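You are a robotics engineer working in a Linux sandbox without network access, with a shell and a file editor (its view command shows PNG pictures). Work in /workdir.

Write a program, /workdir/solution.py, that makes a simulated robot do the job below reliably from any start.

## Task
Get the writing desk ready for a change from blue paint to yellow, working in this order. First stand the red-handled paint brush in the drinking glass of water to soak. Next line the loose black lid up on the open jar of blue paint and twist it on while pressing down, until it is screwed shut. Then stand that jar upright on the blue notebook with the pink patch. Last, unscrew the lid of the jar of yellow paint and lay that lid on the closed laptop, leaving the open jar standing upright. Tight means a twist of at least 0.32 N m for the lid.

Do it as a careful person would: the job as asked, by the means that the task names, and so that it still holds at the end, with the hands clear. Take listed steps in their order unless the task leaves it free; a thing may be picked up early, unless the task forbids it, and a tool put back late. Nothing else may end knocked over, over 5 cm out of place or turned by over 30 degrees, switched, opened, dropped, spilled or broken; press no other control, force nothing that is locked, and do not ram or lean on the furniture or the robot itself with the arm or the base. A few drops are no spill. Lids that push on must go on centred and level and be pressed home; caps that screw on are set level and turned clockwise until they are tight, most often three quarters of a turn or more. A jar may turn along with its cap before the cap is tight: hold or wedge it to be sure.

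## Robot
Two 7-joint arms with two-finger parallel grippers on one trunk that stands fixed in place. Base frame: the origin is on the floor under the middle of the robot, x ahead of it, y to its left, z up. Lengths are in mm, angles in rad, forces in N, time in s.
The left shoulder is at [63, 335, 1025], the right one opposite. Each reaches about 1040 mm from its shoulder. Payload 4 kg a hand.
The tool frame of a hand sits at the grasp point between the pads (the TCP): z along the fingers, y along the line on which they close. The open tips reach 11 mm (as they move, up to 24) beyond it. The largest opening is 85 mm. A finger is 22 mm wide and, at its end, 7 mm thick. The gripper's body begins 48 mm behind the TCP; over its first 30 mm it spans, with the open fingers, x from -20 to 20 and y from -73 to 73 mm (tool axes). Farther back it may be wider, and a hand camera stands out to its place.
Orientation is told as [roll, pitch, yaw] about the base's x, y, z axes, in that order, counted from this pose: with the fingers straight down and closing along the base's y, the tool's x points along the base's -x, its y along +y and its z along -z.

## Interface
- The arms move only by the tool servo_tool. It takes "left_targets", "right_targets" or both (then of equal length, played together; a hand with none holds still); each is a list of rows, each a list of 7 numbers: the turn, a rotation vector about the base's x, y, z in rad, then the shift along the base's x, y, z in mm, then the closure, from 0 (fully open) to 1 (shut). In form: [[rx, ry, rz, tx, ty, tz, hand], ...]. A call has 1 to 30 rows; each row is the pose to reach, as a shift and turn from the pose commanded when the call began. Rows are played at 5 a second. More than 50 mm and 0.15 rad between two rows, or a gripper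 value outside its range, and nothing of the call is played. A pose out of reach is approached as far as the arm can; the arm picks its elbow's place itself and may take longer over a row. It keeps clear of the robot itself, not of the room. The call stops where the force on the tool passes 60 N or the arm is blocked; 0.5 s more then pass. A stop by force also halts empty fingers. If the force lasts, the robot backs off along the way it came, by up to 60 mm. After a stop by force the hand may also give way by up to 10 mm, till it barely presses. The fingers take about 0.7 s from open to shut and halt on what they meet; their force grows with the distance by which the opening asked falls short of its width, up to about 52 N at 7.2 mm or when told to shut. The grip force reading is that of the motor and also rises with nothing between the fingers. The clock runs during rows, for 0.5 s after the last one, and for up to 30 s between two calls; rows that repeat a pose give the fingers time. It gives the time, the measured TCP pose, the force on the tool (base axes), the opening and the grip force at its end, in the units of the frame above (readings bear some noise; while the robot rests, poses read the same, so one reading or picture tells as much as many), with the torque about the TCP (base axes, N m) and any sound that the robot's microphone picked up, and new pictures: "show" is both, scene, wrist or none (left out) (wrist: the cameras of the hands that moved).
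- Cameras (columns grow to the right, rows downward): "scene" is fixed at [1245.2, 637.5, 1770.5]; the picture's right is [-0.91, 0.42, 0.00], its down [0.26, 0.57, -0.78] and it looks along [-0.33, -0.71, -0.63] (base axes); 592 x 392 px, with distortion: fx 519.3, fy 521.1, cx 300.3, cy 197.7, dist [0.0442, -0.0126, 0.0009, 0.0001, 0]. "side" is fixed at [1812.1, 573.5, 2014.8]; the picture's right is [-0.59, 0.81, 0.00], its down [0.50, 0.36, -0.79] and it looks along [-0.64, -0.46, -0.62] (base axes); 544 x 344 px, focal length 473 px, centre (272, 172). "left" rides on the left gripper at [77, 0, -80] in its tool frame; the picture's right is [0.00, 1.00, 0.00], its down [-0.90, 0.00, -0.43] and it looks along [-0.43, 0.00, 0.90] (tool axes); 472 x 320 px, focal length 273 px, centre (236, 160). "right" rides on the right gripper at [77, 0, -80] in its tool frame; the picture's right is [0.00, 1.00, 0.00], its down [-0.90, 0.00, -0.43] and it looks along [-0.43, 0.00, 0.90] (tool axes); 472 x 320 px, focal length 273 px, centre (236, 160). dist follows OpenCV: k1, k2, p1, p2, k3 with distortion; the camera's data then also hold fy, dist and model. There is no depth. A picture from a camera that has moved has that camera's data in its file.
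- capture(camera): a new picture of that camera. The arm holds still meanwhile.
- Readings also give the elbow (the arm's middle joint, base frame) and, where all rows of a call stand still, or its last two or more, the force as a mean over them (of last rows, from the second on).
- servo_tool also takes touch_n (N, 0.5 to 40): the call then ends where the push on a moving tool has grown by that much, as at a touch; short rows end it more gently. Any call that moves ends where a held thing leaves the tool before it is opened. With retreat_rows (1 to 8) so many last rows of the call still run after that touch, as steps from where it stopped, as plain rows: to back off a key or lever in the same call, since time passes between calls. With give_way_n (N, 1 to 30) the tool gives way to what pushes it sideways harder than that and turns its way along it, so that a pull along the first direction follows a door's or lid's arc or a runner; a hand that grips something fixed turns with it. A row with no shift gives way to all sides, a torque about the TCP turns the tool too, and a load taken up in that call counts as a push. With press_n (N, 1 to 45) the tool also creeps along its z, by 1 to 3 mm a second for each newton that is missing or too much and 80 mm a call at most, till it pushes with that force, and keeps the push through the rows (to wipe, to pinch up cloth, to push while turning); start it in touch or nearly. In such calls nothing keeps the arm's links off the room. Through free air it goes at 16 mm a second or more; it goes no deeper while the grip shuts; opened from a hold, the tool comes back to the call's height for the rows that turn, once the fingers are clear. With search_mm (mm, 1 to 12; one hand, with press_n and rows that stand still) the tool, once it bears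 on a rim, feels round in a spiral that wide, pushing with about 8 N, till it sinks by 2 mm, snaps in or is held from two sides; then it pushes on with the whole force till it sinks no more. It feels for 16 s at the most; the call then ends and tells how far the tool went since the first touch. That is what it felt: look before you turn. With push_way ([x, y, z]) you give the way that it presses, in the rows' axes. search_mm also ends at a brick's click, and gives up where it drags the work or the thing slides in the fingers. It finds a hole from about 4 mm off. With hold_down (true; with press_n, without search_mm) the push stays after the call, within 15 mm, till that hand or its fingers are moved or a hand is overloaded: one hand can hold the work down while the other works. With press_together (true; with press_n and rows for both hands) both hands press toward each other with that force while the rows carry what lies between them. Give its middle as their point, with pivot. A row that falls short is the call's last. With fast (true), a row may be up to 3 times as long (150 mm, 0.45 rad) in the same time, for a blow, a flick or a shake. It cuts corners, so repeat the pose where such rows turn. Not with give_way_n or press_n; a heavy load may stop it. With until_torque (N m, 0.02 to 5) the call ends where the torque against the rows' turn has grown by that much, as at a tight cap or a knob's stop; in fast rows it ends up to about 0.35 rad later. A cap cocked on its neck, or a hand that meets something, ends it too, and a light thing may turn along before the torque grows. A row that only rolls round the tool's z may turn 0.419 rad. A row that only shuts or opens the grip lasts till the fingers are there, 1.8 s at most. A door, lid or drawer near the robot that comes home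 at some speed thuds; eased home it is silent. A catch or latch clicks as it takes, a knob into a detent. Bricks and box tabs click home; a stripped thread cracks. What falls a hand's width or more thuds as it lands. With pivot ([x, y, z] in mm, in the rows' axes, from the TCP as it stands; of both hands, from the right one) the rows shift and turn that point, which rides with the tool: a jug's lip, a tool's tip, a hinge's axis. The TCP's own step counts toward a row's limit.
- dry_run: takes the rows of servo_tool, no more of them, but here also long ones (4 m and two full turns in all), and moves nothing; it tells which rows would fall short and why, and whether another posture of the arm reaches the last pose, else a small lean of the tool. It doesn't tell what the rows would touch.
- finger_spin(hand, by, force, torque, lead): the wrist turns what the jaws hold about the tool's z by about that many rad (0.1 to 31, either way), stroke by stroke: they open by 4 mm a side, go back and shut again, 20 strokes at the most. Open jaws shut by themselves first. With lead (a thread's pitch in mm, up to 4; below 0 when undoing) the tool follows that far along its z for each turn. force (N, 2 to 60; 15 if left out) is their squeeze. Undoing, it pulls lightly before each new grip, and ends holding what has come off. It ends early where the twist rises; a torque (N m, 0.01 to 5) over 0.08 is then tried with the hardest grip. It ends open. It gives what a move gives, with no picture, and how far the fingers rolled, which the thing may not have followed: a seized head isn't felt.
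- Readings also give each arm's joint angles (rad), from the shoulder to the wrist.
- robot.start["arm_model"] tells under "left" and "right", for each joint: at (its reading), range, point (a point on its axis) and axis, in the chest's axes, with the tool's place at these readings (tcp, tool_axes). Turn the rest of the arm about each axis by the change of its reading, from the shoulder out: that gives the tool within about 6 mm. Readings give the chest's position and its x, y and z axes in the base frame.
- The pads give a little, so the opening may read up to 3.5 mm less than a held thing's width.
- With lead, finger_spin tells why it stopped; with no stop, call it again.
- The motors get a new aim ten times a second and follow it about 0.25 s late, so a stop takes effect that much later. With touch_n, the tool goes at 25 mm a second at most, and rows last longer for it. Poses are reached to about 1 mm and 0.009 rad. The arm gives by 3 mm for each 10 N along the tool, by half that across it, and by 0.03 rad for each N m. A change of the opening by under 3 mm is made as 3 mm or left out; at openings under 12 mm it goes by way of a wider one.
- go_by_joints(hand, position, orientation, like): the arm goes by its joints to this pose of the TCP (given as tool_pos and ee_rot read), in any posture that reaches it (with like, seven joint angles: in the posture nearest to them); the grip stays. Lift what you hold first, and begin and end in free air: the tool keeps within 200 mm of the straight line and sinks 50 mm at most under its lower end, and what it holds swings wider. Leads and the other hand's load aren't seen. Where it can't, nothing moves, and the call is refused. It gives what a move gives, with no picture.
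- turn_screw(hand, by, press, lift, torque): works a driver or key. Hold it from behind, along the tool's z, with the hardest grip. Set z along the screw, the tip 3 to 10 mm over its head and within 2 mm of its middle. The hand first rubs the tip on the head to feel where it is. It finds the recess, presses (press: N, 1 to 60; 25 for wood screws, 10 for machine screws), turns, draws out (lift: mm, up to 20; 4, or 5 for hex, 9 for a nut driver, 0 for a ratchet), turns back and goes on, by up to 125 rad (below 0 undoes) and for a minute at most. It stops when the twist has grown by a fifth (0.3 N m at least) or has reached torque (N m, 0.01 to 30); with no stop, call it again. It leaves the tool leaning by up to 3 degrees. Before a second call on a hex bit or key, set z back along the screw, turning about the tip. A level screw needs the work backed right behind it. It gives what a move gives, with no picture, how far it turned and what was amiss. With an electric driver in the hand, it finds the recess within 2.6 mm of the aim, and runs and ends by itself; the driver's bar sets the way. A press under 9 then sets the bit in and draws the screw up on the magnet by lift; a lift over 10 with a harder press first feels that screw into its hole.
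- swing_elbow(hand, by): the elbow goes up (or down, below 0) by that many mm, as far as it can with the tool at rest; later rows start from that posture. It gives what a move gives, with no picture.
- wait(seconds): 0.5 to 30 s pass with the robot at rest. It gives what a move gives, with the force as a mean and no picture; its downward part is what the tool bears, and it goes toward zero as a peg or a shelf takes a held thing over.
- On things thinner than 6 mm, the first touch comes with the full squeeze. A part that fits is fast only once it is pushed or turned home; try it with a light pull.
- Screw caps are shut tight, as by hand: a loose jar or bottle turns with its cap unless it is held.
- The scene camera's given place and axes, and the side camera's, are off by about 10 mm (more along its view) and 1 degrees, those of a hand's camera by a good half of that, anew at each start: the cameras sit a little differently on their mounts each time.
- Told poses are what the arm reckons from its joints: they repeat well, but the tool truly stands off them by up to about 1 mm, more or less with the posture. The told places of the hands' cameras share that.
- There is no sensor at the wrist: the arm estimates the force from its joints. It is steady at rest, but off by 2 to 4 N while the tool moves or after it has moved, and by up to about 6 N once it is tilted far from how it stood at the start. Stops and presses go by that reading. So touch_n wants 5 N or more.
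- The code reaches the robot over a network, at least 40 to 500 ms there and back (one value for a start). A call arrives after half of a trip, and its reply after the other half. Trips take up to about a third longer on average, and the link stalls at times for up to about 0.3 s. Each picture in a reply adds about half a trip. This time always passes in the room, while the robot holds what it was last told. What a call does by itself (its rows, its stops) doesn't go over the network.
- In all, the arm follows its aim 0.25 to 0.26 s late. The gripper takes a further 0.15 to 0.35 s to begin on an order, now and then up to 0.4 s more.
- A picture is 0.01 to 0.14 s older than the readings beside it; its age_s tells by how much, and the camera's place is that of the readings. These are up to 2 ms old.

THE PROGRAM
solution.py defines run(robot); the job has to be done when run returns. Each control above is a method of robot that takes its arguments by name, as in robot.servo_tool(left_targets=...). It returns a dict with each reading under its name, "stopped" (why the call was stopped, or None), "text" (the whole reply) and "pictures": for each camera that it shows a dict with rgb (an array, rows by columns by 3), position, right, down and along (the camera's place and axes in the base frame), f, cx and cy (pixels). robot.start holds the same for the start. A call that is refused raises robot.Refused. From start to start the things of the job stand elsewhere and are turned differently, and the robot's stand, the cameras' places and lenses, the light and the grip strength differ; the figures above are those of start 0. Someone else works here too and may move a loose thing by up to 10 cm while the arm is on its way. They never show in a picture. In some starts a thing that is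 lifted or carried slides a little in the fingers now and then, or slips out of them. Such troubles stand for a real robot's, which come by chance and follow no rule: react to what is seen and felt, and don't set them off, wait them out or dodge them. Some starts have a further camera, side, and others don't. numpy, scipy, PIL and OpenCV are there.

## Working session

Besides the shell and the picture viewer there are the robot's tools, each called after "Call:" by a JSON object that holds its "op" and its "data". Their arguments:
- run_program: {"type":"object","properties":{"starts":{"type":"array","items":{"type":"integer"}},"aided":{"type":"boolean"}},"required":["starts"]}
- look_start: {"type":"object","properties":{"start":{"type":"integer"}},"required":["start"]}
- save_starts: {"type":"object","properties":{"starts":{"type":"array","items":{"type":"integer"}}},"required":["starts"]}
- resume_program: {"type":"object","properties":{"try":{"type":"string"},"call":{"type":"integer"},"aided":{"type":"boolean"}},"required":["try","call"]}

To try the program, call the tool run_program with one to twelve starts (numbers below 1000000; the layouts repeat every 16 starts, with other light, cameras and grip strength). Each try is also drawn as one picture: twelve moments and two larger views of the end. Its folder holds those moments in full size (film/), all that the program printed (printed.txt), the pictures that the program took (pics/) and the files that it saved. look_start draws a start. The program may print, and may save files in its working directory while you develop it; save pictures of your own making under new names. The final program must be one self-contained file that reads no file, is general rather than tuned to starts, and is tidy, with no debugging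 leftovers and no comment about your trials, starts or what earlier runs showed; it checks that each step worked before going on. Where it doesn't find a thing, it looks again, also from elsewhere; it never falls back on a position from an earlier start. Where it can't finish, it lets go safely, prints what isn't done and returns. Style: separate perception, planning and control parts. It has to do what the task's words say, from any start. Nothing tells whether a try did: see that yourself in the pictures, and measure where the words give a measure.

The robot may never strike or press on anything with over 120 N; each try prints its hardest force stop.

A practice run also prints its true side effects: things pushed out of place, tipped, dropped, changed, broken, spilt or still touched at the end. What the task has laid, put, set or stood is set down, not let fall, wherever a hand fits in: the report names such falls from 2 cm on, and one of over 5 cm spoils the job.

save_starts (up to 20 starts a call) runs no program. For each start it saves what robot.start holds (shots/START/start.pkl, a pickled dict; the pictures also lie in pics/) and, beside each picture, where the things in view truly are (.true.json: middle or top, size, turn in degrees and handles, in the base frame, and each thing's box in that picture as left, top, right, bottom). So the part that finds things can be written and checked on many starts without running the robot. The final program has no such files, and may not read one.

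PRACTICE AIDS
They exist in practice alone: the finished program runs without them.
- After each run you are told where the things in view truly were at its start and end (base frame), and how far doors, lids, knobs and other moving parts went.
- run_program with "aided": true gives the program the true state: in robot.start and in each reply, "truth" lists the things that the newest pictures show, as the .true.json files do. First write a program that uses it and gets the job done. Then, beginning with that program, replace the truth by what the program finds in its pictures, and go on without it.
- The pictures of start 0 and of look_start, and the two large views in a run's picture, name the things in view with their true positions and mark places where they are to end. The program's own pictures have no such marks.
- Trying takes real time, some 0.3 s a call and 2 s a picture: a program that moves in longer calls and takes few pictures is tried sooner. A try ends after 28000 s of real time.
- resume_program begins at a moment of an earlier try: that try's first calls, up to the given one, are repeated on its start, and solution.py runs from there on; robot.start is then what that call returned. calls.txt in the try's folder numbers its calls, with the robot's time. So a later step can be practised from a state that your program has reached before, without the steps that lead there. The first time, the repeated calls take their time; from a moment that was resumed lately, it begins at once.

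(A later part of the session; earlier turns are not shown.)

View /workdir/runs/031_start3044/film.png

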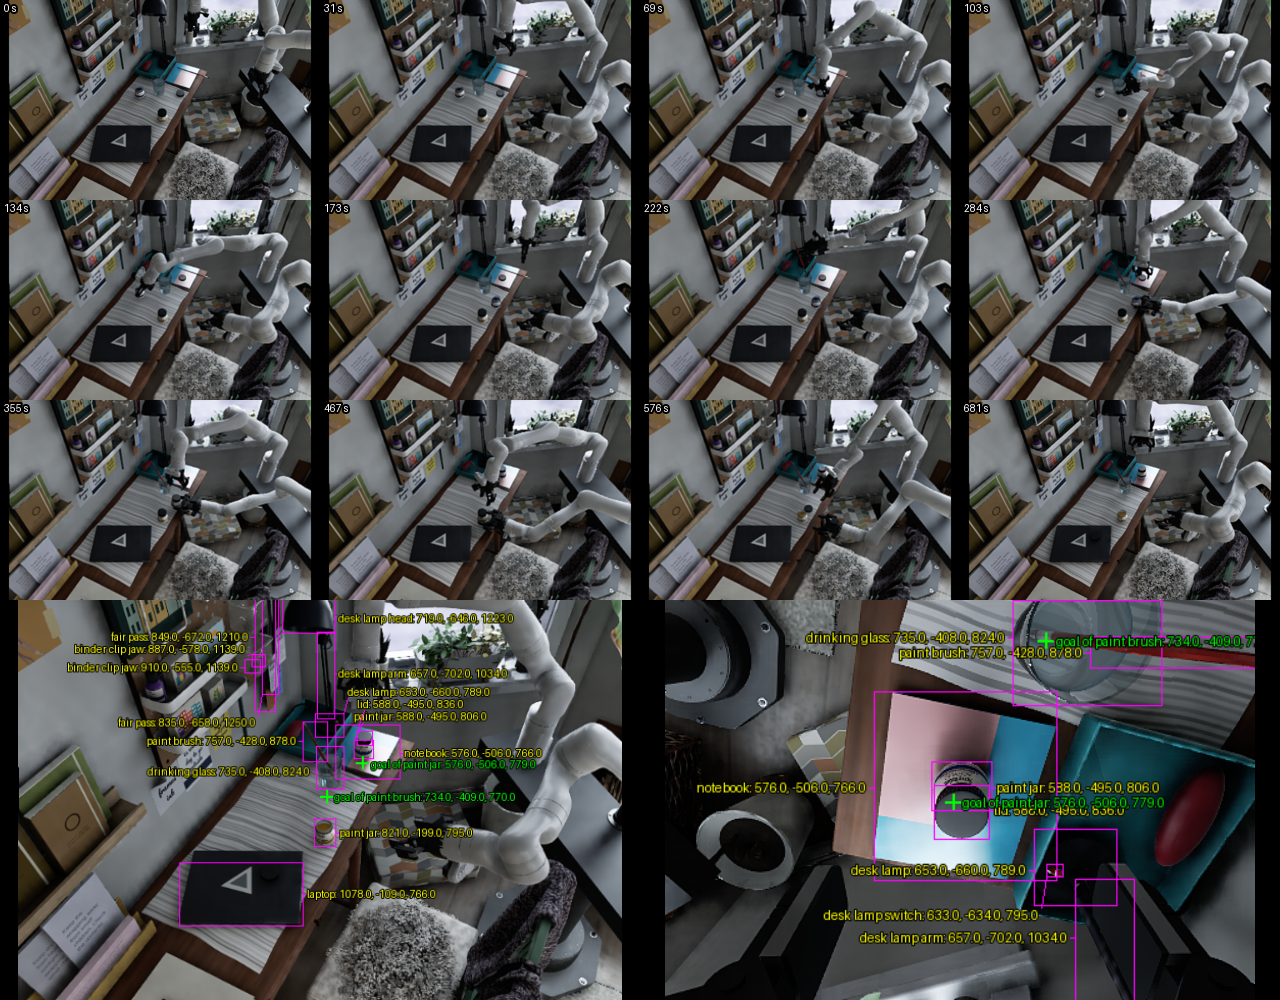

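```bash
cd /workdir/dev; cat tr.sh; ./tr.sh 031_start3008 | grep -v survey/ | head -120
```

```text
#!/bin/bash
# tr.sh RUN FROM TO : compact trace without truth lines
grep -v "^      truth" /workdir/runs/$1/trace.txt | sed -n "${2:-1},${3:-999}p" | sed -e 's/work\///; s/soak_brush/SB/; s/close_blue_jar/CB/; s/open_yellow_jar/OY/; s/shelve_blue_jar/SH/; s/find_station\/fetched\///; s/stopped in row/@/; s/ (right hand)//; s/ (left hand)//; s/the force on the tool changed by as much as was asked.*/TOUCH/; s/the torque grew by the amount asked.*/TORQUE/' | if [ -z "$Q" ]; then sed -e 's/ q \[[^]]*\]//'; else cat; fi | cut -c1-${W:-230}
1 2.0 get_ready/move R 7  [519.8 -354.3 1029.6] h-180.0 t0.1 w85.3 F [0 -0 1] Tz [0.10] oTz [0.05] 
2 get_ready/look right
3 5.5 get_ready/move R 11  [520.0 -355.3 1030.2] h-104.7 t-0.1 w85.3 F [1 0 2] Tz [0.13] oTz [0.05] 
4 8.3 get_ready/move R 11  [520.1 -356.0 1030.0] h-30.3 t-0.1 w85.3 F [0 0 1] Tz [0.04] oTz [0.01] 
5 22.2 get_ready/jump L 0  [647.3 16.4 1030.2] h114.5 t-54.8 w85.3 F [2 -2 -0] Tz [-0.35] oTz [0.09] 
6 22.9 get_ready/jump/move L 1  [646.7 16.6 1030.0] h114.0 t-55.3 w85.3 F [1 -1 -1] Tz [-0.42] oTz [0.09] 
7 25.1 get_ready/move L 4  [585.2 -48.8 1059.2] h139.3 t-45.0 w85.3 F [1 2 -0] Tz [-0.41] oTz [0.09] 
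8 get_ready/look left
9 27.3 get_ready/move L 4  [647.1 15.6 1100.5] h119.6 t-34.9 w85.3 F [1 -0 -0] Tz [-0.22] oTz [0.04] 
10 get_ready/look left
11 28.9 get_ready/move L 4  [695.0 67.1 1049.8] h104.3 t-49.9 w85.3 F [2 -3 0] Tz [-0.46] oTz [-0.03] 
12 get_ready/look left
13 30.2 get_ready/move L 3  [646.9 16.9 1031.3] h114.0 t-55.3 w85.3 F [2 -1 -1] Tz [-0.42] oTz [-0.01] 
14 get_ready/look left
   > calibrate [0.3 -3.3 -2.8 -3.0 -3.0 -3.4] 1.6s
   > calibrate [1.0 3.2 -5.6 -5.7 1.2 7.8] 2.1s
   > find_things {'yellow_jar'} glass [742.8 -366.0 761.0] blue_jar [816.1 -495.8 761.0] yellow_jar [786.2 -234.5 761.0] lid [616.6 -389.1 761.0] brush [468.8 -530.9 776.2][0.73 -0.68 0.00] nb [542.0 -540.5 772.0] lap [1088.5 -289
   > plan_carry blue_jar jar_grip h-50 t12 lift41 to [667.6 -327.5 810.0] 6.7s
30 69.1 SB/carry/take/open_to R 2  [826.9 -209.9 1080.9] h15.0 t51.8 w78.5 F [-2 1 -1] Tz [-0.10] oTz [-0.37] 
31 72.1 SB/carry/take/travel/move R 12  [804.0 -480.4 886.9] h-50.1 t12.1 w78.5 F [1 0 2] Tz [-0.07] oTz [-0.52] 
32 SB/carry/take/look_again/look right
   > find_again blue_jar [816.1 -496.5 761.0] 0.0s
33 76.6 SB/carry/take/approach/move R 19 {'touch_n': 12} [815.7 -497.2 796.9] h-50.0 t12.1 w78.5 F [-0 -0 2] Tz [0.14] oTz [-0.50] 
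34 79.4 SB/carry/take/grasp/open_to R 2  [815.7 -496.5 797.0] h-50.0 t12.0 w59.8 g48 F [0 -0 0] Tz [-0.06] oTz [-0.51] 
35 81.2 SB/carry/take/move R 2  [816.6 -496.6 809.2] h-50.0 t12.0 w59.8 F [1 1 -2] Tz [-0.17] oTz [-0.51] 
36 82.6 SB/carry/bring R 4  [811.0 -501.8 839.9] h-50.0 t12.0 w59.8 F [0 -0 -1] Tz [0.08] oTz [-0.52] 
37 84.8 SB/carry/bring R 4  [796.3 -495.3 839.3] h-54.9 t11.9 w59.8 F [-1 -2 -1] Tz [-0.06] oTz [-0.50] 
38 86.3 SB/carry/bring R 4  [776.8 -495.8 839.1] h-64.8 t12.0 w59.8 F [-0 0 -1] Tz [-0.12] oTz [-0.49] 
39 87.7 SB/carry/bring R 4  [756.5 -475.8 838.9] h-65.3 t12.1 w59.8 F [0 -0 0] Tz [-0.03] oTz [-0.49] 
40 89.2 SB/carry/bring R 4  [716.5 -476.2 839.1] h-64.8 t12.1 w59.8 F [1 -1 0] Tz [-0.17] oTz [-0.49] 
41 90.6 SB/carry/bring R 4  [677.8 -476.2 839.0] h-65.2 t12.2 w59.8 F [0 1 -1] Tz [-0.01] oTz [-0.49] 
42 91.9 SB/carry/bring R 4  [647.6 -486.2 839.3] h-65.2 t11.6 w59.8 F [0 -1 -1] Tz [-0.11] oTz [-0.51] 
43 93.3 SB/carry/bring R 4  [648.4 -485.6 838.7] h-44.9 t12.2 w59.8 F [0 0 -0] Tz [-0.04] oTz [-0.52] 
44 94.7 SB/carry/bring R 4  [647.6 -485.6 839.5] h-25.1 t11.9 w59.8 F [0 1 -1] Tz [-0.07] oTz [-0.51] 
45 96.0 SB/carry/bring R 4  [648.0 -486.9 838.6] h-4.5 t12.1 w59.8 F [-1 0 -1] Tz [0.10] oTz [-0.51] 
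46 97.4 SB/carry/bring R 4  [657.9 -455.4 838.9] h-5.1 t12.0 w59.8 F [-1 -1 0] Tz [-0.04] oTz [-0.51] 
47 98.7 SB/carry/bring R 4  [657.5 -416.9 839.9] h-5.2 t11.8 w59.8 F [-1 0 -1] Tz [-0.02] oTz [-0.50] 
48 100.1 SB/carry/bring R 4  [657.7 -376.5 838.6] h-5.1 t12.0 w59.8 F [-1 1 0] Tz [-0.12] oTz [-0.51] 
49 101.5 SB/carry/bring R 4  [657.9 -337.3 838.6] h-4.7 t11.9 w59.8 F [1 -0 -1] Tz [-0.01] oTz [-0.50] 
50 102.8 SB/carry/bring R 4  [662.4 -333.1 810.0] h-5.2 t12.1 w59.8 F [-2 -0 -1] Tz [0.12] oTz [-0.49] 
51 103.9 SB/carry/bring R 1  [668.1 -327.8 810.3] h-4.8 t12.0 w59.8 F [-0 -1 0] Tz [0.07] oTz [-0.49] 
52 105.8 SB/carry/touch_down/creep R 7 {'touch_n': 6} [667.5 -326.7 800.4] h-4.8 t12.0 w59.8 F [0 1 -0] Tz [0.08] oTz [-0.50] 
53 106.6 SB/carry/touch_down/creep R 1  [667.9 -327.0 798.4] h-4.8 t12.0 w59.8 F [0 0 -0] Tz [0.10] oTz [-0.49] 
54 107.4 SB/carry/touch_down/creep R 1  [667.9 -327.0 798.0] h-4.8 t12.1 w59.8 F [-0 0 -0] Tz [0.10] oTz [-0.49] 
55 108.1 SB/carry/touch_down/creep R 1  [668.0 -326.8 797.6] h-4.8 t12.1 w59.8 F [-0 -0 0] Tz [0.09] oTz [-0.48] 
56 108.9 SB/carry/touch_down/creep R 1  [668.1 -326.7 797.4] h-4.8 t12.1 w59.8 F [-1 -0 2] Tz [0.08] oTz [-0.49] 
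57 109.8 SB/carry/touch_down/creep R 2  [668.0 -326.7 797.6] h-4.8 t12.0 w59.8 F [-1 0 2] Tz [0.09] oTz [-0.49] 
58 111.2 SB/carry/release/open_to R 2  [668.0 -326.7 797.6] h-4.8 t12.0 w78.1 F [-1 0 1] Tz [0.03] oTz [-0.49] 
59 113.4 SB/carry/release/move R 8  [648.7 -325.6 885.6] h-4.8 t12.1 w78.1 F [-0 -0 2] Tz [-0.04] oTz [-0.48] 
   > find_things {'yellow_jar'} glass [743.3 -365.5 761.0] blue_jar [668.4 -326.1 761.0] yellow_jar [786.6 -234.1 761.0] lid [616.7 -388.5 761.0] brush [470.6 -530.9 776.2][0.73 -0.68 0.00] nb [541.9 -539.6 772.0] lap [1088.5 -289
75 141.4 SB/take_brush/open_to R 2  [839.6 -226.9 1081.3] h14.6 t52.0 w36.4 F [-2 3 0] Tz [-0.22] oTz [-0.28] 
76 145.8 SB/take_brush/travel/move R 18  [511.1 -568.9 887.4] h-42.8 t-0.3 w36.4 F [-0 -1 1] Tz [-0.03] oTz [-0.35] 
77 SB/take_brush/look right
   > find_brush_again [468.3 -531.5 776.2][0.71 -0.71 0.00] 0.2s
78 151.2 SB/take_brush/approach/move R 19 {'touch_n': 12} [507.0 -569.4 798.3] h-44.7 t-0.1 w36.4 F [2 0 1] Tz [0.05] oTz [-0.35] 
79 153.5 SB/take_brush/grasp/open_to R 2  [507.3 -569.6 799.7] h-45.2 t0.0 w7.6 g48 F [-1 1 5] Tz [-0.07] oTz [-0.37] 
80 155.2 SB/take_brush/move R 2  [507.2 -570.4 821.4] h-44.7 t0.2 w7.9 F [1 0 2] Tz [-0.21] oTz [-0.35] 
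81 156.7 SB/stand_brush/travel/move R 30  [534.3 -552.8 860.9] h-42.9 t15.3 w0.0 F [0 -0 2] Tz [-0.08] oTz [-0.35] @ 5: the held thing left the tool; the commanded pose is now the
PRINT While trying to stand the brush in the glass: the right hand was @ 5: the held thing left the tool; the commanded pose is now the measured one.
82 158.3 let_go/release/open_to R 2  [534.4 -552.8 861.1] h-42.9 t15.3 w20.2 F [0 -0 2] Tz [-0.07] oTz [-0.37] 
83 160.4 let_go/release/move R 8  [516.9 -536.0 948.0] h-42.9 t15.4 w20.2 F [0 -1 1] Tz [-0.16] oTz [-0.39] 
   > find_things {'yellow_jar'} glass [743.0 -365.5 761.0] blue_jar [668.6 -326.1 761.0] yellow_jar [786.3 -234.1 761.0] lid [616.6 -388.6 761.0] brush [492.5 -527.2 776.2][0.73 -0.68 0.00] nb [541.7 -540.2 772.0] lap [1088.5 -289
99 189.7 SB/take_brush/open_to R 2  [840.7 -227.1 1080.9] h14.8 t51.9 w36.0 F [-3 1 0] Tz [-0.15] oTz [-0.51] 
100 195.0 SB/take_brush/travel/move R 21  [533.2 -565.0 887.8] h-43.0 t-0.2 w36.0 F [-1 -1 1] Tz [-0.15] oTz [-0.47] 
101 SB/take_brush/look right
   > find_brush_again [491.5 -526.7 776.2][0.72 -0.69 0.00] 0.2s
102 199.6 SB/take_brush/approach/move R 19 {'touch_n': 12} [530.7 -565.1 796.7] h-43.9 t0.3 w36.0 F [-0 0 2] Tz [0.03] oTz [-0.47] 
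103 201.2 SB/take_brush/grasp/open_to R 2  [530.5 -565.3 797.8] h-43.9 t0.3 w8.6 g49 F [-0 0 2] Tz [-0.03] oTz [-0.47] 
104 202.3 SB/take_brush/move R 3  [532.0 -564.2 822.8] h-43.9 t-0.2 w8.6 F [1 0 1] Tz [-0.33] oTz [-0.47] 
105 209.4 SB/stand_brush/travel/move R 30  [696.2 -436.2 1105.3] h-19.7 t75.2 w8.6 F [-3 2 -1] Tz [-0.17] oTz [-0.51] 
106 212.0 SB/stand_brush/travel/move R 10  [762.4 -369.0 1087.1] h-14.8 t75.2 w8.6 F [-2 1 0] Tz [-0.07] oTz [-0.52] 
107 SB/stand_brush/watch_glass/look left
   > glass_change 0.001 0.1s
   > find_held_brush [-175.1 0.0 21.6][1.00 0.00 0.00] expected [-175.0 -0.0 21.5] 0.7s
108 214.6 SB/stand_brush/move R 6  [755.6 -380.2 1088.5] h-50.0 t74.8 w8.6 F [-3 0 2] Tz [-0.10] oTz [-0.53] 
109 221.0 SB/stand_brush R 29 {'touch_n': 7} [755.3 -380.4 947.1] h-50.0 t75.3 w8.6 F [-1 0 0] Tz [0.15] oTz [-0.51] 
110 SB/stand_brush/watch_glass/look left
   > glass_change 0.076 0.0s
111 222.5 SB/stand_brush/release/open_to R 2  [755.2 -380.5 947.3] h-49.9 t75.3 w36.4 F [-1 0 0] Tz [0.16] oTz [-0.51] 
112 224.6 SB/stand_brush/release/move R 8  [698.6 -314.1 970.8] h-50.0 t75.3 w36.4 F [-1 0 0] Tz [-0.10] oTz [-0.51] 
   > find_things {'yellow_jar'} glass [743.5 -365.3 761.0] blue_jar [668.9 -325.6 761.0] yellow_jar [786.6 -233.6 761.0] lid [617.1 -388.4 761.0] brush [762.0 -390.0 877.6][0.32 -0.31 0.90] nb [542.3 -539.7 772.0] lap [1088.8 -288
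128 247.9 CB/hold_jar/open_to L 2  [646.9 16.4 1030.0] h114.1 t-55.3 w78.5 F [2 -0 -0] Tz [-0.22] oTz [-0.35] 
129 251.1 CB/hold_jar/travel/move L 13  [634.2 -234.2 797.3] h110.8 t-85.0 w78.5 F [1 -1 0] Tz [-0.33] oTz [-0.27] 
130 252.5 CB/hold_jar/open_to R 2  [840.1 -225.6 1080.7] h15.0 t52.1 w65.9 F [-3 1 -1] Tz [-0.16] oTz [-0.28] 
131 255.4 CB/hold_jar/travel/move R 11  [669.0 -326.2 932.2] h-29.9 t0.2 w65.9 F [0 -2 1] Tz [-0.06] oTz [-0.28] 
132 CB/hold_jar/look_again/look right
   > find_again blue_jar [668.5 -326.4 761.0] 0.0s
133 257.9 CB/hold_jar/move L 9  [665.8 -318.1 787.4] h111.3 t-85.4 w78.5 F [1 0 -1] Tz [-0.43] oTz [-0.06] 
134 260.7 CB/hold_jar/grasp/open_to L 2  [665.9 -318.4 788.3] h111.2 t-85.4 w58.7 g48 F [1 -1 -1] Tz [-0.39] oTz [-0.07] 
135 CB/hold_jar/look_again/look right
   > find_again blue_jar [670.5 -325.6 761.0] 0.0s
136 261.8 CB/take/open_to R 2  [669.3 -325.9 932.3] h-29.8 t0.2 w65.9 F [0 -2 1] Tz [-0.05] oTz [-0.38] 
137 265.2 CB/take/travel/move R 14  [616.8 -388.5 873.3] h59.8 t-0.4 w65.9 F [0 -1 0] Tz [0.08] oTz [-0.45] 
138 CB/take/look_again/look right
   > find_again lid [617.3 -389.1 761.0] 0.0s
139 269.5 CB/take/approach/move R 18 {'touch_n': 12} [617.8 -389.5 784.5] h60.1 t0.3 w65.9 F [1 -0 1] Tz [0.11] oTz [-0.44] 
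140 271.4 CB/take/grasp/open_to R 2  [617.8 -389.2 784.9] h60.1 t0.3 w50.4 g48 F [1 -0 1] Tz [0.08] oTz [-0.43] 
141 272.1 CB/take/move R 1  [617.1 -389.2 795.6] h60.1 t0.0 w50.4 F [1 -1 1] Tz [-0.09] oTz [-0.43] 
142 278.1 CB/travel/move R 26  [671.1 -325.9 871.3] h4.9 t-0.1 w50.0 F [0 -2 1] Tz [-0.12] oTz [-0.44] 
143 278.8 CB/seat_lid/move R 1  [670.3 -325.1 860.7] h5.0 t-0.1 w50.0 F [0 -2 2] Tz [0.13] oTz [-0.43] 
144 281.2 CB/seat_lid/touch_down/creep R 9 {'touch_n': 6} [670.5 -325.6 849.1] h5.0 t-0.1 w50.0 F [1 -2 1] Tz [0.06] oTz [-0.43] 
145 282.0 CB/seat_lid/touch_down/creep R 1  [670.5 -325.1 847.8] h5.0 t-0.1 w50.0 F [1 -1 1] Tz [0.06] oTz [-0.43] 
146 282.7 CB/seat_lid/touch_down/creep R 1  [670.6 -325.2 847.7] h5.0 t-0.1 w50.0 F [1 -1 3] Tz [0.07] oTz [-0.44] 
147 283.5 CB/seat_lid/touch_down/creep R 1  [670.7 -325.1 847.5] h5.0 t-0.1 w50.0 F [1 -1 5] Tz [0.04] oTz [-0.37] 
148 284.4 CB/seat_lid/touch_down/creep R 2  [670.4 -325.2 847.6] h5.0 t-0.1 w50.0 F [2 -0 2] Tz [-0.01] oTz [-0.44] 
149 288.2 CB/screw_on/twist R 16 {'press_n': 10, 'push_way': [-0.0, -0.0, -1.0], 'until_torque': 0.45} [670.6 -326.0 839.2] h-65.3 t0.2 w50.0 F [-5 -1 10] Tz [0.02] oTz [-0.38] 
150 290.4 CB/screw_on/regrip_lid/open_to R 2  [669.4 -326.4 839.6] h-65.4 t0.2 w61.6 F [0 1 1] Tz [-0.05] oTz [-0.50] 
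151 291.4 CB/screw_on/regrip_lid R 1  [670.1 -325.9 838.2] h-65.4 t0.2 w61.6 F [0 1 2] Tz [0.03] oTz [-0.50] 
152 294.4 CB/screw_on/regrip_lid/move R 12  [670.9 -325.1 843.0] h5.5 t-0.1 w61.6 F [2 -1 2] Tz [0.00] oTz [-0.45] 
153 295.9 CB/screw_on/regrip_lid/grasp/open_to R 2  [670.9 -325.6 843.1] h5.4 t-0.1 w50.4 g48 F [1 -2 2] Tz [-0.01] oTz [-0.44] 
154 299.8 CB/screw_on/twist R 16 {'press_n': 10, 'push_way': [-0.0, -0.0, -1.0], 'until_torque': 0.45} [670.4 -327.1 841.9] h-65.3 t-0.2 w50.4 F [-4 -4 10] Tz [0.01] oTz [-0.67] 
155 302.0 CB/screw_on/regrip_lid/open_to R 2  [669.9 -327.5 842.3] h-65.3 t-0.2 w61.2 F [0 -1 1] Tz [-0.03] oTz [-0.63] 
156 302.8 CB/screw_on/regrip_lid R 1  [670.3 -325.2 841.3] h-65.3 t-0.2 w61.2 F [0 -1 1] Tz [0.06] oTz [-0.61] 
157 305.7 CB/screw_on/regrip_lid/move R 12  [670.1 -325.7 842.6] h5.1 t-0.1 w61.2 F [0 -1 0] Tz [-0.09] oTz [-0.61] 
158 307.8 CB/screw_on/regrip_lid/grasp/open_to R 2  [670.1 -325.8 842.8] h5.2 t-0.1 w50.8 g48 F [0 -1 1] Tz [-0.07] oTz [-0.62] 
159 311.6 CB/screw_on/twist R 16 {'press_n': 10, 'push_way': [-0.0, -0.0, -1.0], 'until_torque': 0.45} [670.5 -326.9 841.8] h-65.1 t-0.0 w50.8 F [-4 -2 10] Tz [0.01] oTz [-0.47] 
160 313.8 CB/screw_on/regrip_lid/open_to R 2  [669.8 -327.5 842.3] h-65.1 t0.0 w61.6 F [0 1 1] Tz [-0.02] oTz [-0.46] 
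161 314.5 CB/screw_on/regrip_lid R 1  [670.7 -325.2 841.1] h-65.1 t0.0 w61.6 F [0 0 2] Tz [0.08] oTz [-0.46] 
162 317.5 CB/screw_on/regrip_lid/move R 12  [671.0 -326.1 842.5] h4.9 t-0.1 w61.6 F [-1 -2 1] Tz [0.01] oTz [-0.48] 
163 319.6 CB/screw_on/regrip_lid/grasp/open_to R 2  [671.0 -325.8 842.9] h4.9 t-0.1 w50.4 g49 F [-1 -2 2] Tz [0.02] oTz [-0.47] 
```

Call:
{"op": "run_program", "data": {"starts": [3073,3110,3161,3178,3195,3229]}}

```text
start 3073: the program ran to its end; ended at 608 s after 328 calls; force stops 0; side effects: none; picture: runs/032_start3073/film.png
truly, at the start (base frame, mm): paint brush middle [469.0, -532.0, 776.0], turned -135.0 degrees; water glass top [822.0, -355.0, 770.0], turned -57.0 degrees; paint jar middle [872.0, -442.0, 795.0], turned 55.0 degrees; notebook middle [541.0, -541.0, 766.0], turned 138.0 degrees; paint jar middle [786.0, -234.0, 795.0], turned 135.0 degrees; laptop middle [1021.0, -124.0, 766.0], turned -55.0 degrees; desk lamp arm middle [621.0, -737.0, 1034.0], turned to -0.3 degrees (shut -10.0, open 80.0); desk lamp head middle [683.0, -682.0, 1223.0], turned to 0.0 degrees (shut -50.0, open 10.0); knitted scarf middle [349.0, 177.0, 699.0], its own corners [[333.0, 95.0, 504.0], [515.0, 234.0, 557.0], [347.0, 238.0, 382.0], [291.0, 152.0, 388.0]], 12% lying open; lid middle [616.0, -390.0, 769.0], turned 134.0 degrees; desk lamp switch middle [598.0, -670.0, 795.0], turned to -0.0 degrees (shut 0.0, open 50.0); potted snake plant middle [375.0, -847.0, 895.0], turned 135.0 degrees; desk lamp middle [617.0, -695.0, 789.0], turned 135.0 degrees; charm drawing middle [568.0, -878.0, 1009.0], turned 171.0 degrees; charm drawing middle [567.0, -878.0, 1145.0], turned 171.0 degrees; stone middle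 [305.0, -813.0, 807.0], turned 171.0 degrees
truly, at the end (base frame, mm): paint brush middle [847.0, -370.0, 878.0], turned -115.0 degrees; water glass top [822.0, -355.0, 770.0], turned -57.0 degrees; paint jar middle [547.0, -505.0, 806.0], turned 60.0 degrees; notebook middle [541.0, -541.0, 766.0], turned 138.0 degrees; paint jar middle [787.0, -238.0, 795.0], turned 133.0 degrees; laptop middle [1021.0, -124.0, 766.0], turned -55.0 degrees; drinking glass middle [822.0, -355.0, 823.0], turned -57.0 degrees; pin box middle [1004.0, -467.0, 1168.0], turned -135.0 degrees; sticker pack middle [1082.0, -389.0, 1178.0], turned -135.0 degrees; woven desk mat middle [934.0, -276.0, 761.0], its own corners [[1313.0, -157.0, 761.0], [1058.0, 103.0, 761.0], [560.0, -386.0, 761.0], [812.0, -645.0, 761.0]], 100% lying open; lid middle [925.0, -76.0, 785.0], turned 56.0 degrees; bead box middle [1075.0, -396.0, 1294.0], turned -135.0 degrees; postcard pack middle [993.0, -477.0, 1297.0], turned -135.0 degrees; greeting note middle [1089.0, -466.0, 960.0], turned -135.0 degrees; laptop lid middle [1019.0, -126.0, 775.0], turned to -0.0 degrees (shut 0.0, open 105.0); binder clip jaw middle [875.0, -590.0, 1139.0], turned to -0.0 degrees (shut 0.0, open 30.0)
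truly, parts that move: desk lamp arm turns from -10 (shut) to 80 (open) degrees: -0.3 at the start, -0.3 to -0.3 on the way, -0.3 at the end; desk lamp head turns from -50 (shut) to 10 (open) degrees: 0 at the start, 0 to 0.1 on the way, 0.1 at the end; desk lamp switch turns from 0 (shut) to 50 (open) degrees: -0 at the start, -0 to -0 on the way, -0 at the end; binder clip jaw turns from 0 (shut) to 30 (open) degrees: -0 at the start, -0 to -0 on the way, -0 at the end; binder clip jaw turns from 0 (shut) to 30 (open) degrees: -0 at the start, -0 to -0 on the way, -0 at the end; binder clip jaw turns from 0 (shut) to 30 (open) degrees: -0 at the start, -0 to -0 on the way, -0 at the end; binder clip jaw turns from 0 (shut) to 30 (open) degrees: -0 at the start, -0 to -0 on the way, -0 at the end; binder clip jaw turns from 0 (shut) to 30 (open) degrees: -0 at the start, -0 to -0 on the way, -0 at the end
While trying to stand the brush in the glass: the right hand lost what it held.
While trying to stand the blue jar on the notebook: the blue jar has slipped.
All steps are done.

start 3110: the program ran to its end; ended at 558 s after 264 calls; force stops 0; side effects: none; picture: runs/032_start3110/film.png
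truly, at the start (base frame, mm): paint brush middle [469.0, -532.0, 776.0], turned -135.0 degrees; water glass top [773.0, -496.0, 770.0], turned -15.0 degrees; paint jar middle [729.0, -351.0, 795.0], turned 154.0 degrees; notebook middle [541.0, -541.0, 766.0], turned 138.0 degrees; paint jar middle [785.0, -234.0, 795.0], turned 135.0 degrees; laptop middle [1006.0, -129.0, 766.0], turned 52.0 degrees; desk lamp arm middle [621.0, -737.0, 1034.0], turned to -0.3 degrees (shut -10.0, open 80.0); desk lamp head middle [683.0, -682.0, 1223.0], turned to 0.0 degrees (shut -50.0, open 10.0); desk lamp switch middle [598.0, -670.0, 795.0], turned to -0.0 degrees (shut 0.0, open 50.0); potted snake plant middle [375.0, -847.0, 895.0], turned 135.0 degrees; charm drawing middle [568.0, -878.0, 1009.0], turned 171.0 degrees; charm drawing middle [567.0, -878.0, 1145.0], turned 171.0 degrees; desk lamp middle [617.0, -695.0, 789.0], turned 135.0 degrees; lid middle [616.0, -389.0, 769.0], turned 134.0 degrees; stone middle [305.0, -813.0, 807.0], turned 171.0 degrees; knitted scarf middle [349.0, 177.0, 699.0], its own corners [[333.0, 95.0, 504.0], [515.0, 234.0, 557.0], [347.0, 238.0, 382.0], [291.0, 152.0, 388.0]], 12% lying open
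truly, at the end (base frame, mm): paint brush middle [784.0, -523.0, 878.0], turned -167.0 degrees; water glass top [773.0, -496.0, 770.0], turned -15.0 degrees; paint jar middle [553.0, -531.0, 806.0], turned -165.0 degrees; notebook middle [541.0, -541.0, 766.0], turned 138.0 degrees; paint jar middle [788.0, -237.0, 795.0], turned 134.0 degrees; laptop middle [1006.0, -129.0, 766.0], turned 52.0 degrees; pin box middle [1004.0, -467.0, 1168.0], turned -135.0 degrees; sticker pack middle [1082.0, -389.0, 1178.0], turned -135.0 degrees; lid middle [914.0, -165.0, 785.0], turned 55.0 degrees; woven desk mat middle [934.0, -276.0, 761.0], its own corners [[1313.0, -157.0, 761.0], [1058.0, 103.0, 761.0], [558.0, -386.0, 761.0], [812.0, -645.0, 761.0]], 100% lying open; bead box middle [1075.0, -396.0, 1294.0], turned -135.0 degrees; laptop lid middle [1008.0, -131.0, 775.0], turned to -0.0 degrees (shut 0.0, open 105.0); postcard pack middle [993.0, -477.0, 1297.0], turned -135.0 degrees; greeting note middle [1089.0, -466.0, 960.0], turned -135.0 degrees; binder clip jaw middle [875.0, -590.0, 1139.0], turned to -0.0 degrees (shut 0.0, open 30.0); brush pen middle [926.0, -578.0, 995.0], turned -135.0 degrees
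truly, parts that move: desk lamp arm turns from -10 (shut) to 80 (open) degrees: -0.3 at the start, -0.3 to -0.3 on the way, -0.3 at the end; desk lamp head turns from -50 (shut) to 10 (open) degrees: 0 at the start, 0 to 0 on the way, 0 at the end; desk lamp switch turns from 0 (shut) to 50 (open) degrees: -0 at the start, -0 to -0 on the way, -0 at the end; binder clip jaw turns from 0 (shut) to 30 (open) degrees: -0 at the start, -0 to -0 on the way, -0 at the end; binder clip jaw turns from 0 (shut) to 30 (open) degrees: -0 at the start, -0 to -0 on the way, -0 at the end; laptop lid turns from 0 (shut) to 105 (open) degrees: -0 at the start, -0 to -0 on the way, -0 at the end; binder clip jaw turns from 0 (shut) to 30 (open) degrees: -0 at the start, -0 to -0 on the way, -0 at the end; binder clip jaw turns from 0 (shut) to 30 (open) degrees: -0 at the start, -0 to -0 on the way, -0 at the end
All steps are done.

start 3161: the program ran to its end; ended at 673 s after 371 calls; force stops 0; side effects: none; picture: runs/032_start3161/film.png
truly, at the start (base frame, mm): paint brush middle [504.0, -497.0, 776.0], turned -135.0 degrees; water glass top [755.0, -308.0, 770.0], turned 31.0 degrees; paint jar middle [875.0, -419.0, 795.0], turned 171.0 degrees; notebook middle [576.0, -506.0, 766.0], turned 138.0 degrees; paint jar middle [821.0, -198.0, 795.0], turned 135.0 degrees; laptop middle [1052.0, -98.0, 766.0], turned -53.0 degrees; desk lamp arm middle [657.0, -702.0, 1034.0], turned to -0.3 degrees (shut -10.0, open 80.0); desk lamp switch middle [633.0, -634.0, 795.0], turned to -0.0 degrees (shut 0.0, open 50.0); desk lamp middle [653.0, -660.0, 789.0], turned 135.0 degrees; desk lamp head middle [719.0, -646.0, 1223.0], turned to 0.0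 degrees (shut -50.0, open 10.0); charm drawing middle [603.0, -843.0, 1009.0], turned 171.0 degrees; potted snake plant middle [410.0, -812.0, 895.0], turned 135.0 degrees; desk tray middle [721.0, -644.0, 783.0], turned 135.0 degrees; charm drawing middle [602.0, -843.0, 1145.0], turned 171.0 degrees; lid middle [651.0, -354.0, 769.0], turned 135.0 degrees; stone middle [340.0, -778.0, 807.0], turned 171.0 degrees
truly, at the end (base frame, mm): paint brush middle [777.0, -328.0, 878.0], turned -125.0 degrees; water glass top [754.0, -308.0, 770.0], turned 31.0 degrees; paint jar middle [582.0, -499.0, 806.0], turned -174.0 degrees; notebook middle [576.0, -506.0, 766.0], turned 138.0 degrees; paint jar middle [822.0, -200.0, 795.0], turned 136.0 degrees; laptop middle [1052.0, -98.0, 766.0], turned -53.0 degrees; pin box middle [1039.0, -431.0, 1168.0], turned -135.0 degrees; sticker pack middle [1117.0, -354.0, 1178.0], turned -135.0 degrees; drinking glass middle [755.0, -308.0, 824.0], turned 31.0 degrees; woven desk mat middle [968.0, -240.0, 761.0], its own corners [[1347.0, -122.0, 761.0], [1095.0, 137.0, 761.0], [594.0, -351.0, 761.0], [848.0, -609.0, 761.0]], 100% lying open; lid middle [981.0, -60.0, 785.0], turned 23.0 degrees; bead box middle [1110.0, -361.0, 1294.0], turned -135.0 degrees; laptop lid middle [1051.0, -99.0, 775.0], turned to -0.0 degrees (shut 0.0, open 105.0); postcard pack middle [1029.0, -442.0, 1297.0], turned -135.0 degrees; greeting note middle [1124.0, -431.0, 960.0], turned -135.0 degrees; binder clip jaw middle [910.0, -555.0, 1139.0], turned to -0.0 degrees (shut 0.0, open 30.0)
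truly, parts that move: desk lamp arm turns from -10 (shut) to 80 (open) degrees: -0.3 at the start, -0.3 to -0.3 on the way, -0.3 at the end; desk lamp switch turns from 0 (shut) to 50 (open) degrees: -0 at the start, -0 to -0 on the way, -0 at the end; desk lamp head turns from -50 (shut) to 10 (open) degrees: 0 at the start, 0 to 0.3 on the way, 0.3 at the end; binder clip jaw turns from 0 (shut) to 30 (open) degrees: -0 at the start, -0 to -0 on the way, -0 at the end; binder clip jaw turns from 0 (shut) to 30 (open) degrees: -0 at the start, -0 to -0 on the way, -0 at the end; binder clip jaw turns from 0 (shut) to 30 (open) degrees: -0 at the start, -0 to -0 on the way, -0 at the end; binder clip jaw turns from 0 (shut) to 30 (open) degrees: -0 at the start, -0 to -0 on the way, -0 at the end; laptop lid turns from 0 (shut) to 105 (open) degrees: -0 at the start, -0 to -0 on the way, -0 at the end
While trying to stand the blue jar on the notebook: the blue jar has slipped.
All steps are done.

start 3178: the program ran to its end; ended at 642 s after 303 calls; force stops 0; side effects: none; picture: runs/032_start3178/film.png
truly, at the start (base frame, mm): paint brush middle [469.0, -532.0, 776.0], turned -135.0 degrees; water glass top [914.0, -375.0, 770.0], turned 160.0 degrees; paint jar middle [740.0, -367.0, 795.0], turned -153.0 degrees; notebook middle [541.0, -541.0, 766.0], turned 138.0 degrees; paint jar middle [786.0, -234.0, 795.0], turned 135.0 degrees; laptop middle [1119.0, -180.0, 766.0], turned -60.0 degrees; desk lamp arm middle [621.0, -737.0, 1034.0], turned to -0.3 degrees (shut -10.0, open 80.0); desk lamp switch middle [598.0, -670.0, 795.0], turned to -0.0 degrees (shut 0.0, open 50.0); desk lamp middle [617.0, -695.0, 789.0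], turned 135.0 degrees; desk lamp head middle [683.0, -682.0, 1223.0], turned to 0.0 degrees (shut -50.0, open 10.0); lid middle [616.0, -389.0, 768.0], turned 134.0 degrees; desk tray middle [686.0, -679.0, 783.0], turned 135.0 degrees; charm drawing middle [568.0, -878.0, 1009.0], turned 171.0 degrees; potted snake plant middle [375.0, -847.0, 895.0], turned 135.0 degrees; charm drawing middle [567.0, -878.0, 1145.0], turned 171.0 degrees; glasses case middle [755.0, -691.0, 784.0], turned 139.0 degrees
truly, at the end (base frame, mm): paint brush middle [943.0, -377.0, 878.0], turned -96.0 degrees; water glass top [914.0, -375.0, 770.0], turned 160.0 degrees; paint jar middle [542.0, -529.0, 806.0], turned -124.0 degrees; notebook middle [541.0, -541.0, 766.0], turned 138.0 degrees; paint jar middle [784.0, -238.0, 795.0], turned 137.0 degrees; laptop middle [1119.0, -180.0, 766.0], turned -60.0 degrees; pin box middle [1004.0, -467.0, 1168.0], turned -135.0 degrees; sticker pack middle [1082.0, -389.0, 1178.0], turned -135.0 degrees; drinking glass middle [913.0, -375.0, 823.0], turned 160.0 degrees; woven desk mat middle [934.0, -276.0, 761.0], its own corners [[1313.0, -157.0, 761.0], [1058.0, 102.0, 761.0], [564.0, -383.0, 761.0], [812.0, -645.0, 761.0]], 100% lying open; bead box middle [1075.0, -396.0, 1294.0], turned -135.0 degrees; postcard pack middle [993.0, -477.0, 1297.0], turned -135.0 degrees; greeting note middle [1089.0, -466.0, 960.0], turned -135.0 degrees; binder clip jaw middle [875.0, -590.0, 1139.0], turned to -0.0 degrees (shut 0.0, open 30.0); lid middle [1046.0, -137.0, 785.0], turned 37.0 degrees; brush pen middle [926.0, -578.0, 995.0], turned -135.0 degrees
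truly, parts that move: desk lamp arm turns from -10 (shut) to 80 (open) degrees: -0.3 at the start, -0.3 to -0.3 on the way, -0.3 at the end; desk lamp switch turns from 0 (shut) to 50 (open) degrees: -0 at the start, -0 to -0 on the way, -0 at the end; desk lamp head turns from -50 (shut) to 10 (open) degrees: 0 at the start, 0 to 0.1 on the way, 0.1 at the end; binder clip jaw turns from 0 (shut) to 30 (open) degrees: -0 at the start, -0 to -0 on the way, -0 at the end; binder clip jaw turns from 0 (shut) to 30 (open) degrees: -0 at the start, -0 to -0 on the way, -0 at the end; binder clip jaw turns from 0 (shut) to 30 (open) degrees: -0 at the start, -0 to -0 on the way, -0 at the end; binder clip jaw turns from 0 (shut) to 30 (open) degrees: -0 at the start, -0 to -0 on the way, -0 at the end; binder clip jaw turns from 0 (shut) to 30 (open) degrees: -0 at the start, -0 to -0 on the way, -0 at the end
All steps are done.

start 3195: the program ran to its end; ended at 586 s after 304 calls; force stops 0; side effects: none; picture: runs/032_start3195/film.png
truly, at the start (base frame, mm): paint brush middle [469.0, -532.0, 776.0], turned -135.0 degrees; water glass top [733.0, -358.0, 770.0], turned 47.0 degrees; paint jar middle [809.0, -474.0, 795.0], turned -35.0 degrees; notebook middle [541.0, -541.0, 766.0], turned 138.0 degrees; paint jar middle [785.0, -234.0, 795.0], turned 135.0 degrees; laptop middle [1012.0, -129.0, 766.0], turned 150.0 degrees; desk lamp arm middle [621.0, -737.0, 1034.0], turned to -0.3 degrees (shut -10.0, open 80.0); desk lamp switch middle [598.0, -670.0, 795.0], turned to -0.0 degrees (shut 0.0, open 50.0); desk lamp middle [617.0, -695.0, 789.0], turned 135.0 degrees; potted snake plant middle [375.0, -847.0, 895.0],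 turned 135.0 degrees; charm drawing middle [568.0, -878.0, 1009.0], turned 171.0 degrees; desk lamp head middle [683.0, -682.0, 1223.0], turned to 0.0 degrees (shut -50.0, open 10.0); desk tray middle [686.0, -679.0, 783.0], turned 135.0 degrees; lid middle [616.0, -389.0, 769.0], turned 134.0 degrees; stone middle [305.0, -813.0, 807.0], turned 171.0 degrees; glasses case middle [755.0, -691.0, 784.0], turned 139.0 degrees
truly, at the end (base frame, mm): paint brush middle [750.0, -382.0, 878.0], turned -136.0 degrees; water glass top [733.0, -358.0, 770.0], turned 47.0 degrees; paint jar middle [554.0, -533.0, 806.0], turned -21.0 degrees; notebook middle [541.0, -541.0, 766.0], turned 138.0 degrees; paint jar middle [786.0, -235.0, 795.0], turned 123.0 degrees; laptop middle [1012.0, -129.0, 766.0], turned 150.0 degrees; pin box middle [1004.0, -467.0, 1168.0], turned -135.0 degrees; sticker pack middle [1082.0, -389.0, 1178.0], turned -135.0 degrees; drinking glass middle [733.0, -358.0, 823.0], turned 47.0 degrees; lid middle [903.0, -118.0, 785.0], turned 114.0 degrees; woven desk mat middle [934.0, -276.0, 761.0], its own corners [[1313.0, -157.0, 761.0], [1058.0, 103.0, 761.0], [574.0, -391.0, 761.0], [812.0, -645.0, 761.0]], 100% lying open; bead box middle [1075.0, -396.0, 1294.0], turned -135.0 degrees; postcard pack middle [993.0, -477.0, 1297.0], turned -135.0 degrees; laptop lid middle [1013.0, -128.0, 775.0], turned to -0.0 degrees (shut 0.0, open 105.0); greeting note middle [1089.0, -466.0, 960.0], turned -135.0 degrees; binder clip jaw middle [875.0, -590.0, 1139.0], turned to -0.0 degrees (shut 0.0, open 30.0)
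truly, parts that move: desk lamp arm turns from -10 (shut) to 80 (open) degrees: -0.3 at the start, -0.3 to -0.3 on the way, -0.3 at the end; desk lamp switch turns from 0 (shut) to 50 (open) degrees: -0 at the start, -0 to -0 on the way, -0 at the end; desk lamp head turns from -50 (shut) to 10 (open) degrees: 0 at the start, 0 to 0.3 on the way, 0.3 at the end; binder clip jaw turns from 0 (shut) to 30 (open) degrees: -0 at the start, -0 to -0 on the way, -0 at the end; binder clip jaw turns from 0 (shut) to 30 (open) degrees: -0 at the start, -0 to -0 on the way, -0 at the end; laptop lid turns from 0 (shut) to 105 (open) degrees: -0 at the start, -0 to -0 on the way, -0 at the end; binder clip jaw turns from 0 (shut) to 30 (open) degrees: -0 at the start, -0 to -0 on the way, -0 at the end; binder clip jaw turns from 0 (shut) to 30 (open) degrees: -0 at the start, -0 to -0 on the way, -0 at the end
All steps are done.

start 3229: the program ran to its end; ended at 579 s after 294 calls; force stops 0; side effects: none; picture: runs/032_start3229/film.png
truly, at the start (base frame, mm): paint brush middle [504.0, -497.0, 776.0], turned -135.0 degrees; water glass top [832.0, -457.0, 770.0], turned 35.0 degrees; paint jar middle [868.0, -256.0, 795.0], turned -49.0 degrees; notebook middle [576.0, -506.0, 766.0], turned 138.0 degrees; paint jar middle [821.0, -198.0, 795.0], turned 135.0 degrees; laptop middle [1040.0, -141.0, 766.0], turned 137.0 degrees; desk lamp arm middle [657.0, -702.0, 1034.0], turned to -0.3 degrees (shut -10.0, open 80.0); desk lamp head middle [719.0, -646.0, 1223.0], turned to 0.0 degrees (shut -50.0, open 10.0); lid middle [651.0, -354.0, 769.0], turned 135.0 degrees; desk lamp switch middle [633.0, -634.0, 795.0], turned to -0.0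 degrees (shut 0.0, open 50.0); knitted scarf middle [385.0, 213.0, 699.0], its own corners [[368.0, 130.0, 504.0], [550.0, 269.0, 557.0], [382.0, 273.0, 382.0], [326.0, 187.0, 388.0]], 12% lying open; potted snake plant middle [410.0, -812.0, 895.0], turned 135.0 degrees; desk lamp middle [653.0, -660.0, 789.0], turned 135.0 degrees; stone middle [340.0, -778.0, 807.0], turned 171.0 degrees; charm drawing middle [603.0, -843.0, 1009.0], turned 171.0 degrees; charm drawing middle [602.0, -843.0, 1145.0], turned 171.0 degrees
truly, at the end (base frame, mm): paint brush middle [842.0, -485.0, 878.0], turned -171.0 degrees; water glass top [832.0, -457.0, 770.0], turned 35.0 degrees; paint jar middle [585.0, -488.0, 806.0], turned -36.0 degrees; notebook middle [576.0, -506.0, 766.0], turned 138.0 degrees; paint jar middle [827.0, -205.0, 795.0], turned 125.0 degrees; laptop middle [1040.0, -141.0, 766.0], turned 137.0 degrees; pin box middle [1039.0, -431.0, 1168.0], turned -135.0 degrees; sticker pack middle [1117.0, -354.0, 1178.0], turned -135.0 degrees; lid middle [939.0, -120.0, 785.0], turned 60.0 degrees; woven desk mat middle [969.0, -241.0, 761.0], its own corners [[1349.0, -122.0, 761.0], [1094.0, 138.0, 761.0], [593.0, -351.0, 761.0], [848.0, -610.0, 761.0]], 100% lying open; laptop lid middle [1042.0, -139.0, 775.0], turned to -0.0 degrees (shut 0.0, open 105.0); bead box middle [1110.0, -361.0, 1294.0], turned -135.0 degrees; postcard pack middle [1029.0, -442.0, 1297.0], turned -135.0 degrees; greeting note middle [1124.0, -431.0, 960.0], turned -135.0 degrees; binder clip jaw middle [910.0, -555.0, 1139.0], turned to -0.0 degrees (shut 0.0, open 30.0); brush pen middle [962.0, -543.0, 995.0], turned -135.0 degrees
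truly, parts that move: desk lamp arm turns from -10 (shut) to 80 (open) degrees: -0.3 at the start, -0.3 to -0.3 on the way, -0.3 at the end; desk lamp head turns from -50 (shut) to 10 (open) degrees: 0 at the start, 0 to 0.1 on the way, 0.1 at the end; desk lamp switch turns from 0 (shut) to 50 (open) degrees: -0 at the start, -0 to -0 on the way, -0 at the end; binder clip jaw turns from 0 (shut) to 30 (open) degrees: -0 at the start, -0 to -0 on the way, -0 at the end; binder clip jaw turns from 0 (shut) to 30 (open) degrees: -0 at the start, -0 to -0 on the way, -0 at the end; binder clip jaw turns from 0 (shut) to 30 (open) degrees: -0 at the start, -0 to -0 on the way, -0 at the end; binder clip jaw turns from 0 (shut) to 30 (open) degrees: -0 at the start, -0 to -0 on the way, -0 at the end; laptop lid turns from 0 (shut) to 105 (open) degrees: -0 at the start, -0 to -0 on the way, -0 at the end
All steps are done.
```

```bash
cd /workdir/dev; for r in 031_start3008 031_start3026 031_start3044 031_start3061 032_start3073 032_start3110 032_start3161 032_start3178 032_start3195 032_start3229; do echo $r; ./tr.sh $r | grep "screw_on/twist" | sed -e "s/{'press_n.*'until_torque'://" -e 's/CB\/screw_on\/twist//' | tail -3; done
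```

```text
031_start3008
159 311.6  R 16  0.45} [670.5 -326.9 841.8] h-65.1 t-0.0 w50.8 F [-4 -2 10] Tz [0.01] oTz [-0.47] 
164 323.2  R 16  0.45} [669.8 -327.5 842.4] h-55.3 t-0.1 w50.4 F [0 -1 2] Tz [-0.21] oTz [-0.21] @ 15: TORQUE
169 333.4  R 24  0.7} [670.2 -325.1 842.9] h-3.9 t-0.0 w50.8 F [-0 -1 2] Tz [0.14] oTz [-0.73] @ 9: TORQUE
031_start3026
115 236.9  R 27  0.45} [719.9 -288.8 841.3] h-70.0 t0.0 w49.9 F [-3 2 10] Tz [-0.19] oTz [-0.33] 
120 248.7  R 27  0.45} [718.7 -291.8 842.8] h29.7 t-0.3 w50.4 F [-1 1 1] Tz [-0.36] oTz [-0.02] @ 6: TORQUE
125 255.9  R 24  0.7} [719.6 -291.7 842.3] h46.5 t0.0 w50.8 F [0 -1 2] Tz [-0.22] oTz [-0.03] @ 4: TORQUE
031_start3044
166 329.9  R 27  0.45} [708.1 -276.1 840.8] h-70.2 t0.0 w50.7 F [-4 -1 11] Tz [0.04] oTz [0.08] 
171 341.3  R 27  0.45} [707.2 -277.7 843.0] h27.2 t-0.2 w50.3 F [0 1 1] Tz [-0.27] oTz [0.21] @ 6: TORQUE
176 350.3  R 24  0.7} [707.8 -277.5 843.3] h42.0 t-0.2 w50.3 F [1 -1 2] Tz [0.27] oTz [-0.02] @ 8: TORQUE
031_start3061
120 259.6  R 27  0.45} [609.9 -268.9 841.6] h-69.9 t0.3 w50.9 F [-3 0 8] Tz [0.18] oTz [-0.03] 
125 270.8  R 27  0.45} [610.0 -268.2 843.2] h32.7 t-0.1 w50.6 F [0 -0 2] Tz [-0.59] oTz [0.52] @ 6: TORQUE
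130 281.5  R 24  0.7} [610.2 -267.9 842.6] h39.7 t-0.1 w50.6 F [1 -0 2] Tz [0.06] oTz [-0.02] @ 9: TORQUE
032_start3073
152 311.3  R 27  0.45} [684.2 -338.0 842.6] h-69.9 t0.0 w50.4 F [-8 -0 10] Tz [0.04] oTz [0.21] 
157 322.8  R 27  0.45} [684.2 -337.2 842.6] h18.3 t-0.3 w50.4 F [-3 -0 2] Tz [-0.41] oTz [0.48] @ 8: TORQUE
162 332.9  R 24  0.7} [683.6 -337.0 843.0] h36.3 t-0.4 w50.4 F [-3 -1 1] Tz [-0.06] oTz [0.02] @ 11: TORQUE
032_start3110
118 268.3  R 27  0.45} [701.5 -323.7 842.0] h-70.0 t-0.2 w50.3 F [-3 -1 10] Tz [0.15] oTz [-0.71] 
123 279.6  R 27  0.45} [700.9 -322.7 842.9] h38.8 t0.1 w50.7 F [2 0 1] Tz [-0.22] oTz [-0.19] @ 4: TORQUE
128 294.7  R 24  0.7} [701.1 -323.1 842.8] h26.8 t0.0 w50.3 F [-0 -1 2] Tz [0.28] oTz [-0.83] @ 18: TORQUE
032_start3161
143 279.8  R 27  0.45} [653.5 -366.6 841.9] h-34.8 t0.0 w50.0 F [-4 1 10] Tz [0.11] oTz [0.15] 
148 290.3  R 27  0.45} [653.3 -367.5 842.5] h68.5 t-0.2 w50.7 F [1 -1 -1] Tz [-0.32] oTz [0.30] @ 5: TORQUE
153 301.4  R 24  0.7} [653.0 -368.1 843.3] h69.9 t-0.1 w50.3 F [3 -1 0] Tz [0.05] oTz [-0.01] @ 13: TORQUE
032_start3178
122 296.4  R 27  0.45} [691.2 -318.4 841.1] h-70.0 t0.0 w50.8 F [-5 1 8] Tz [-0.17] oTz [0.45] 
127 308.9  R 27  0.45} [692.3 -317.1 842.8] h29.7 t-0.3 w50.4 F [2 1 -1] Tz [-0.19] oTz [0.75] @ 6: TORQUE
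132 319.1  R 24  0.7} [692.0 -317.8 843.3] h38.9 t-0.2 w50.4 F [1 0 -0] Tz [0.06] oTz [0.47] @ 10: TORQUE
032_start3195
153 313.5  R 16  0.45} [652.7 -334.7 841.2] h-50.1 t0.1 w50.3 F [-3 1 17] Tz [0.03] oTz [0.31] 
158 324.2  R 16  0.45} [652.7 -334.5 842.7] h-27.6 t0.5 w50.3 F [3 0 1] Tz [-0.32] oTz [0.43] @ 12: TORQUE
163 336.0  R 24  0.7} [652.2 -335.4 843.3] h9.6 t0.3 w49.9 F [1 2 1] Tz [-0.03] oTz [0.16] @ 9: TORQUE
032_start3229
149 310.5  R 27  0.45} [744.4 -268.8 842.2] h-70.0 t-0.2 w50.0 F [-4 2 10] Tz [0.00] oTz [0.92] 
154 322.7  R 27  0.45} [743.1 -267.8 842.9] h26.8 t-0.3 w50.8 F [-0 0 2] Tz [-0.28] oTz [0.83] @ 6: TORQUE
159 332.3  R 24  0.7} [743.9 -268.6 842.8] h41.8 t-0.1 w50.8 F [0 1 1] Tz [0.17] oTz [0.37] @ 9: TORQUE
```

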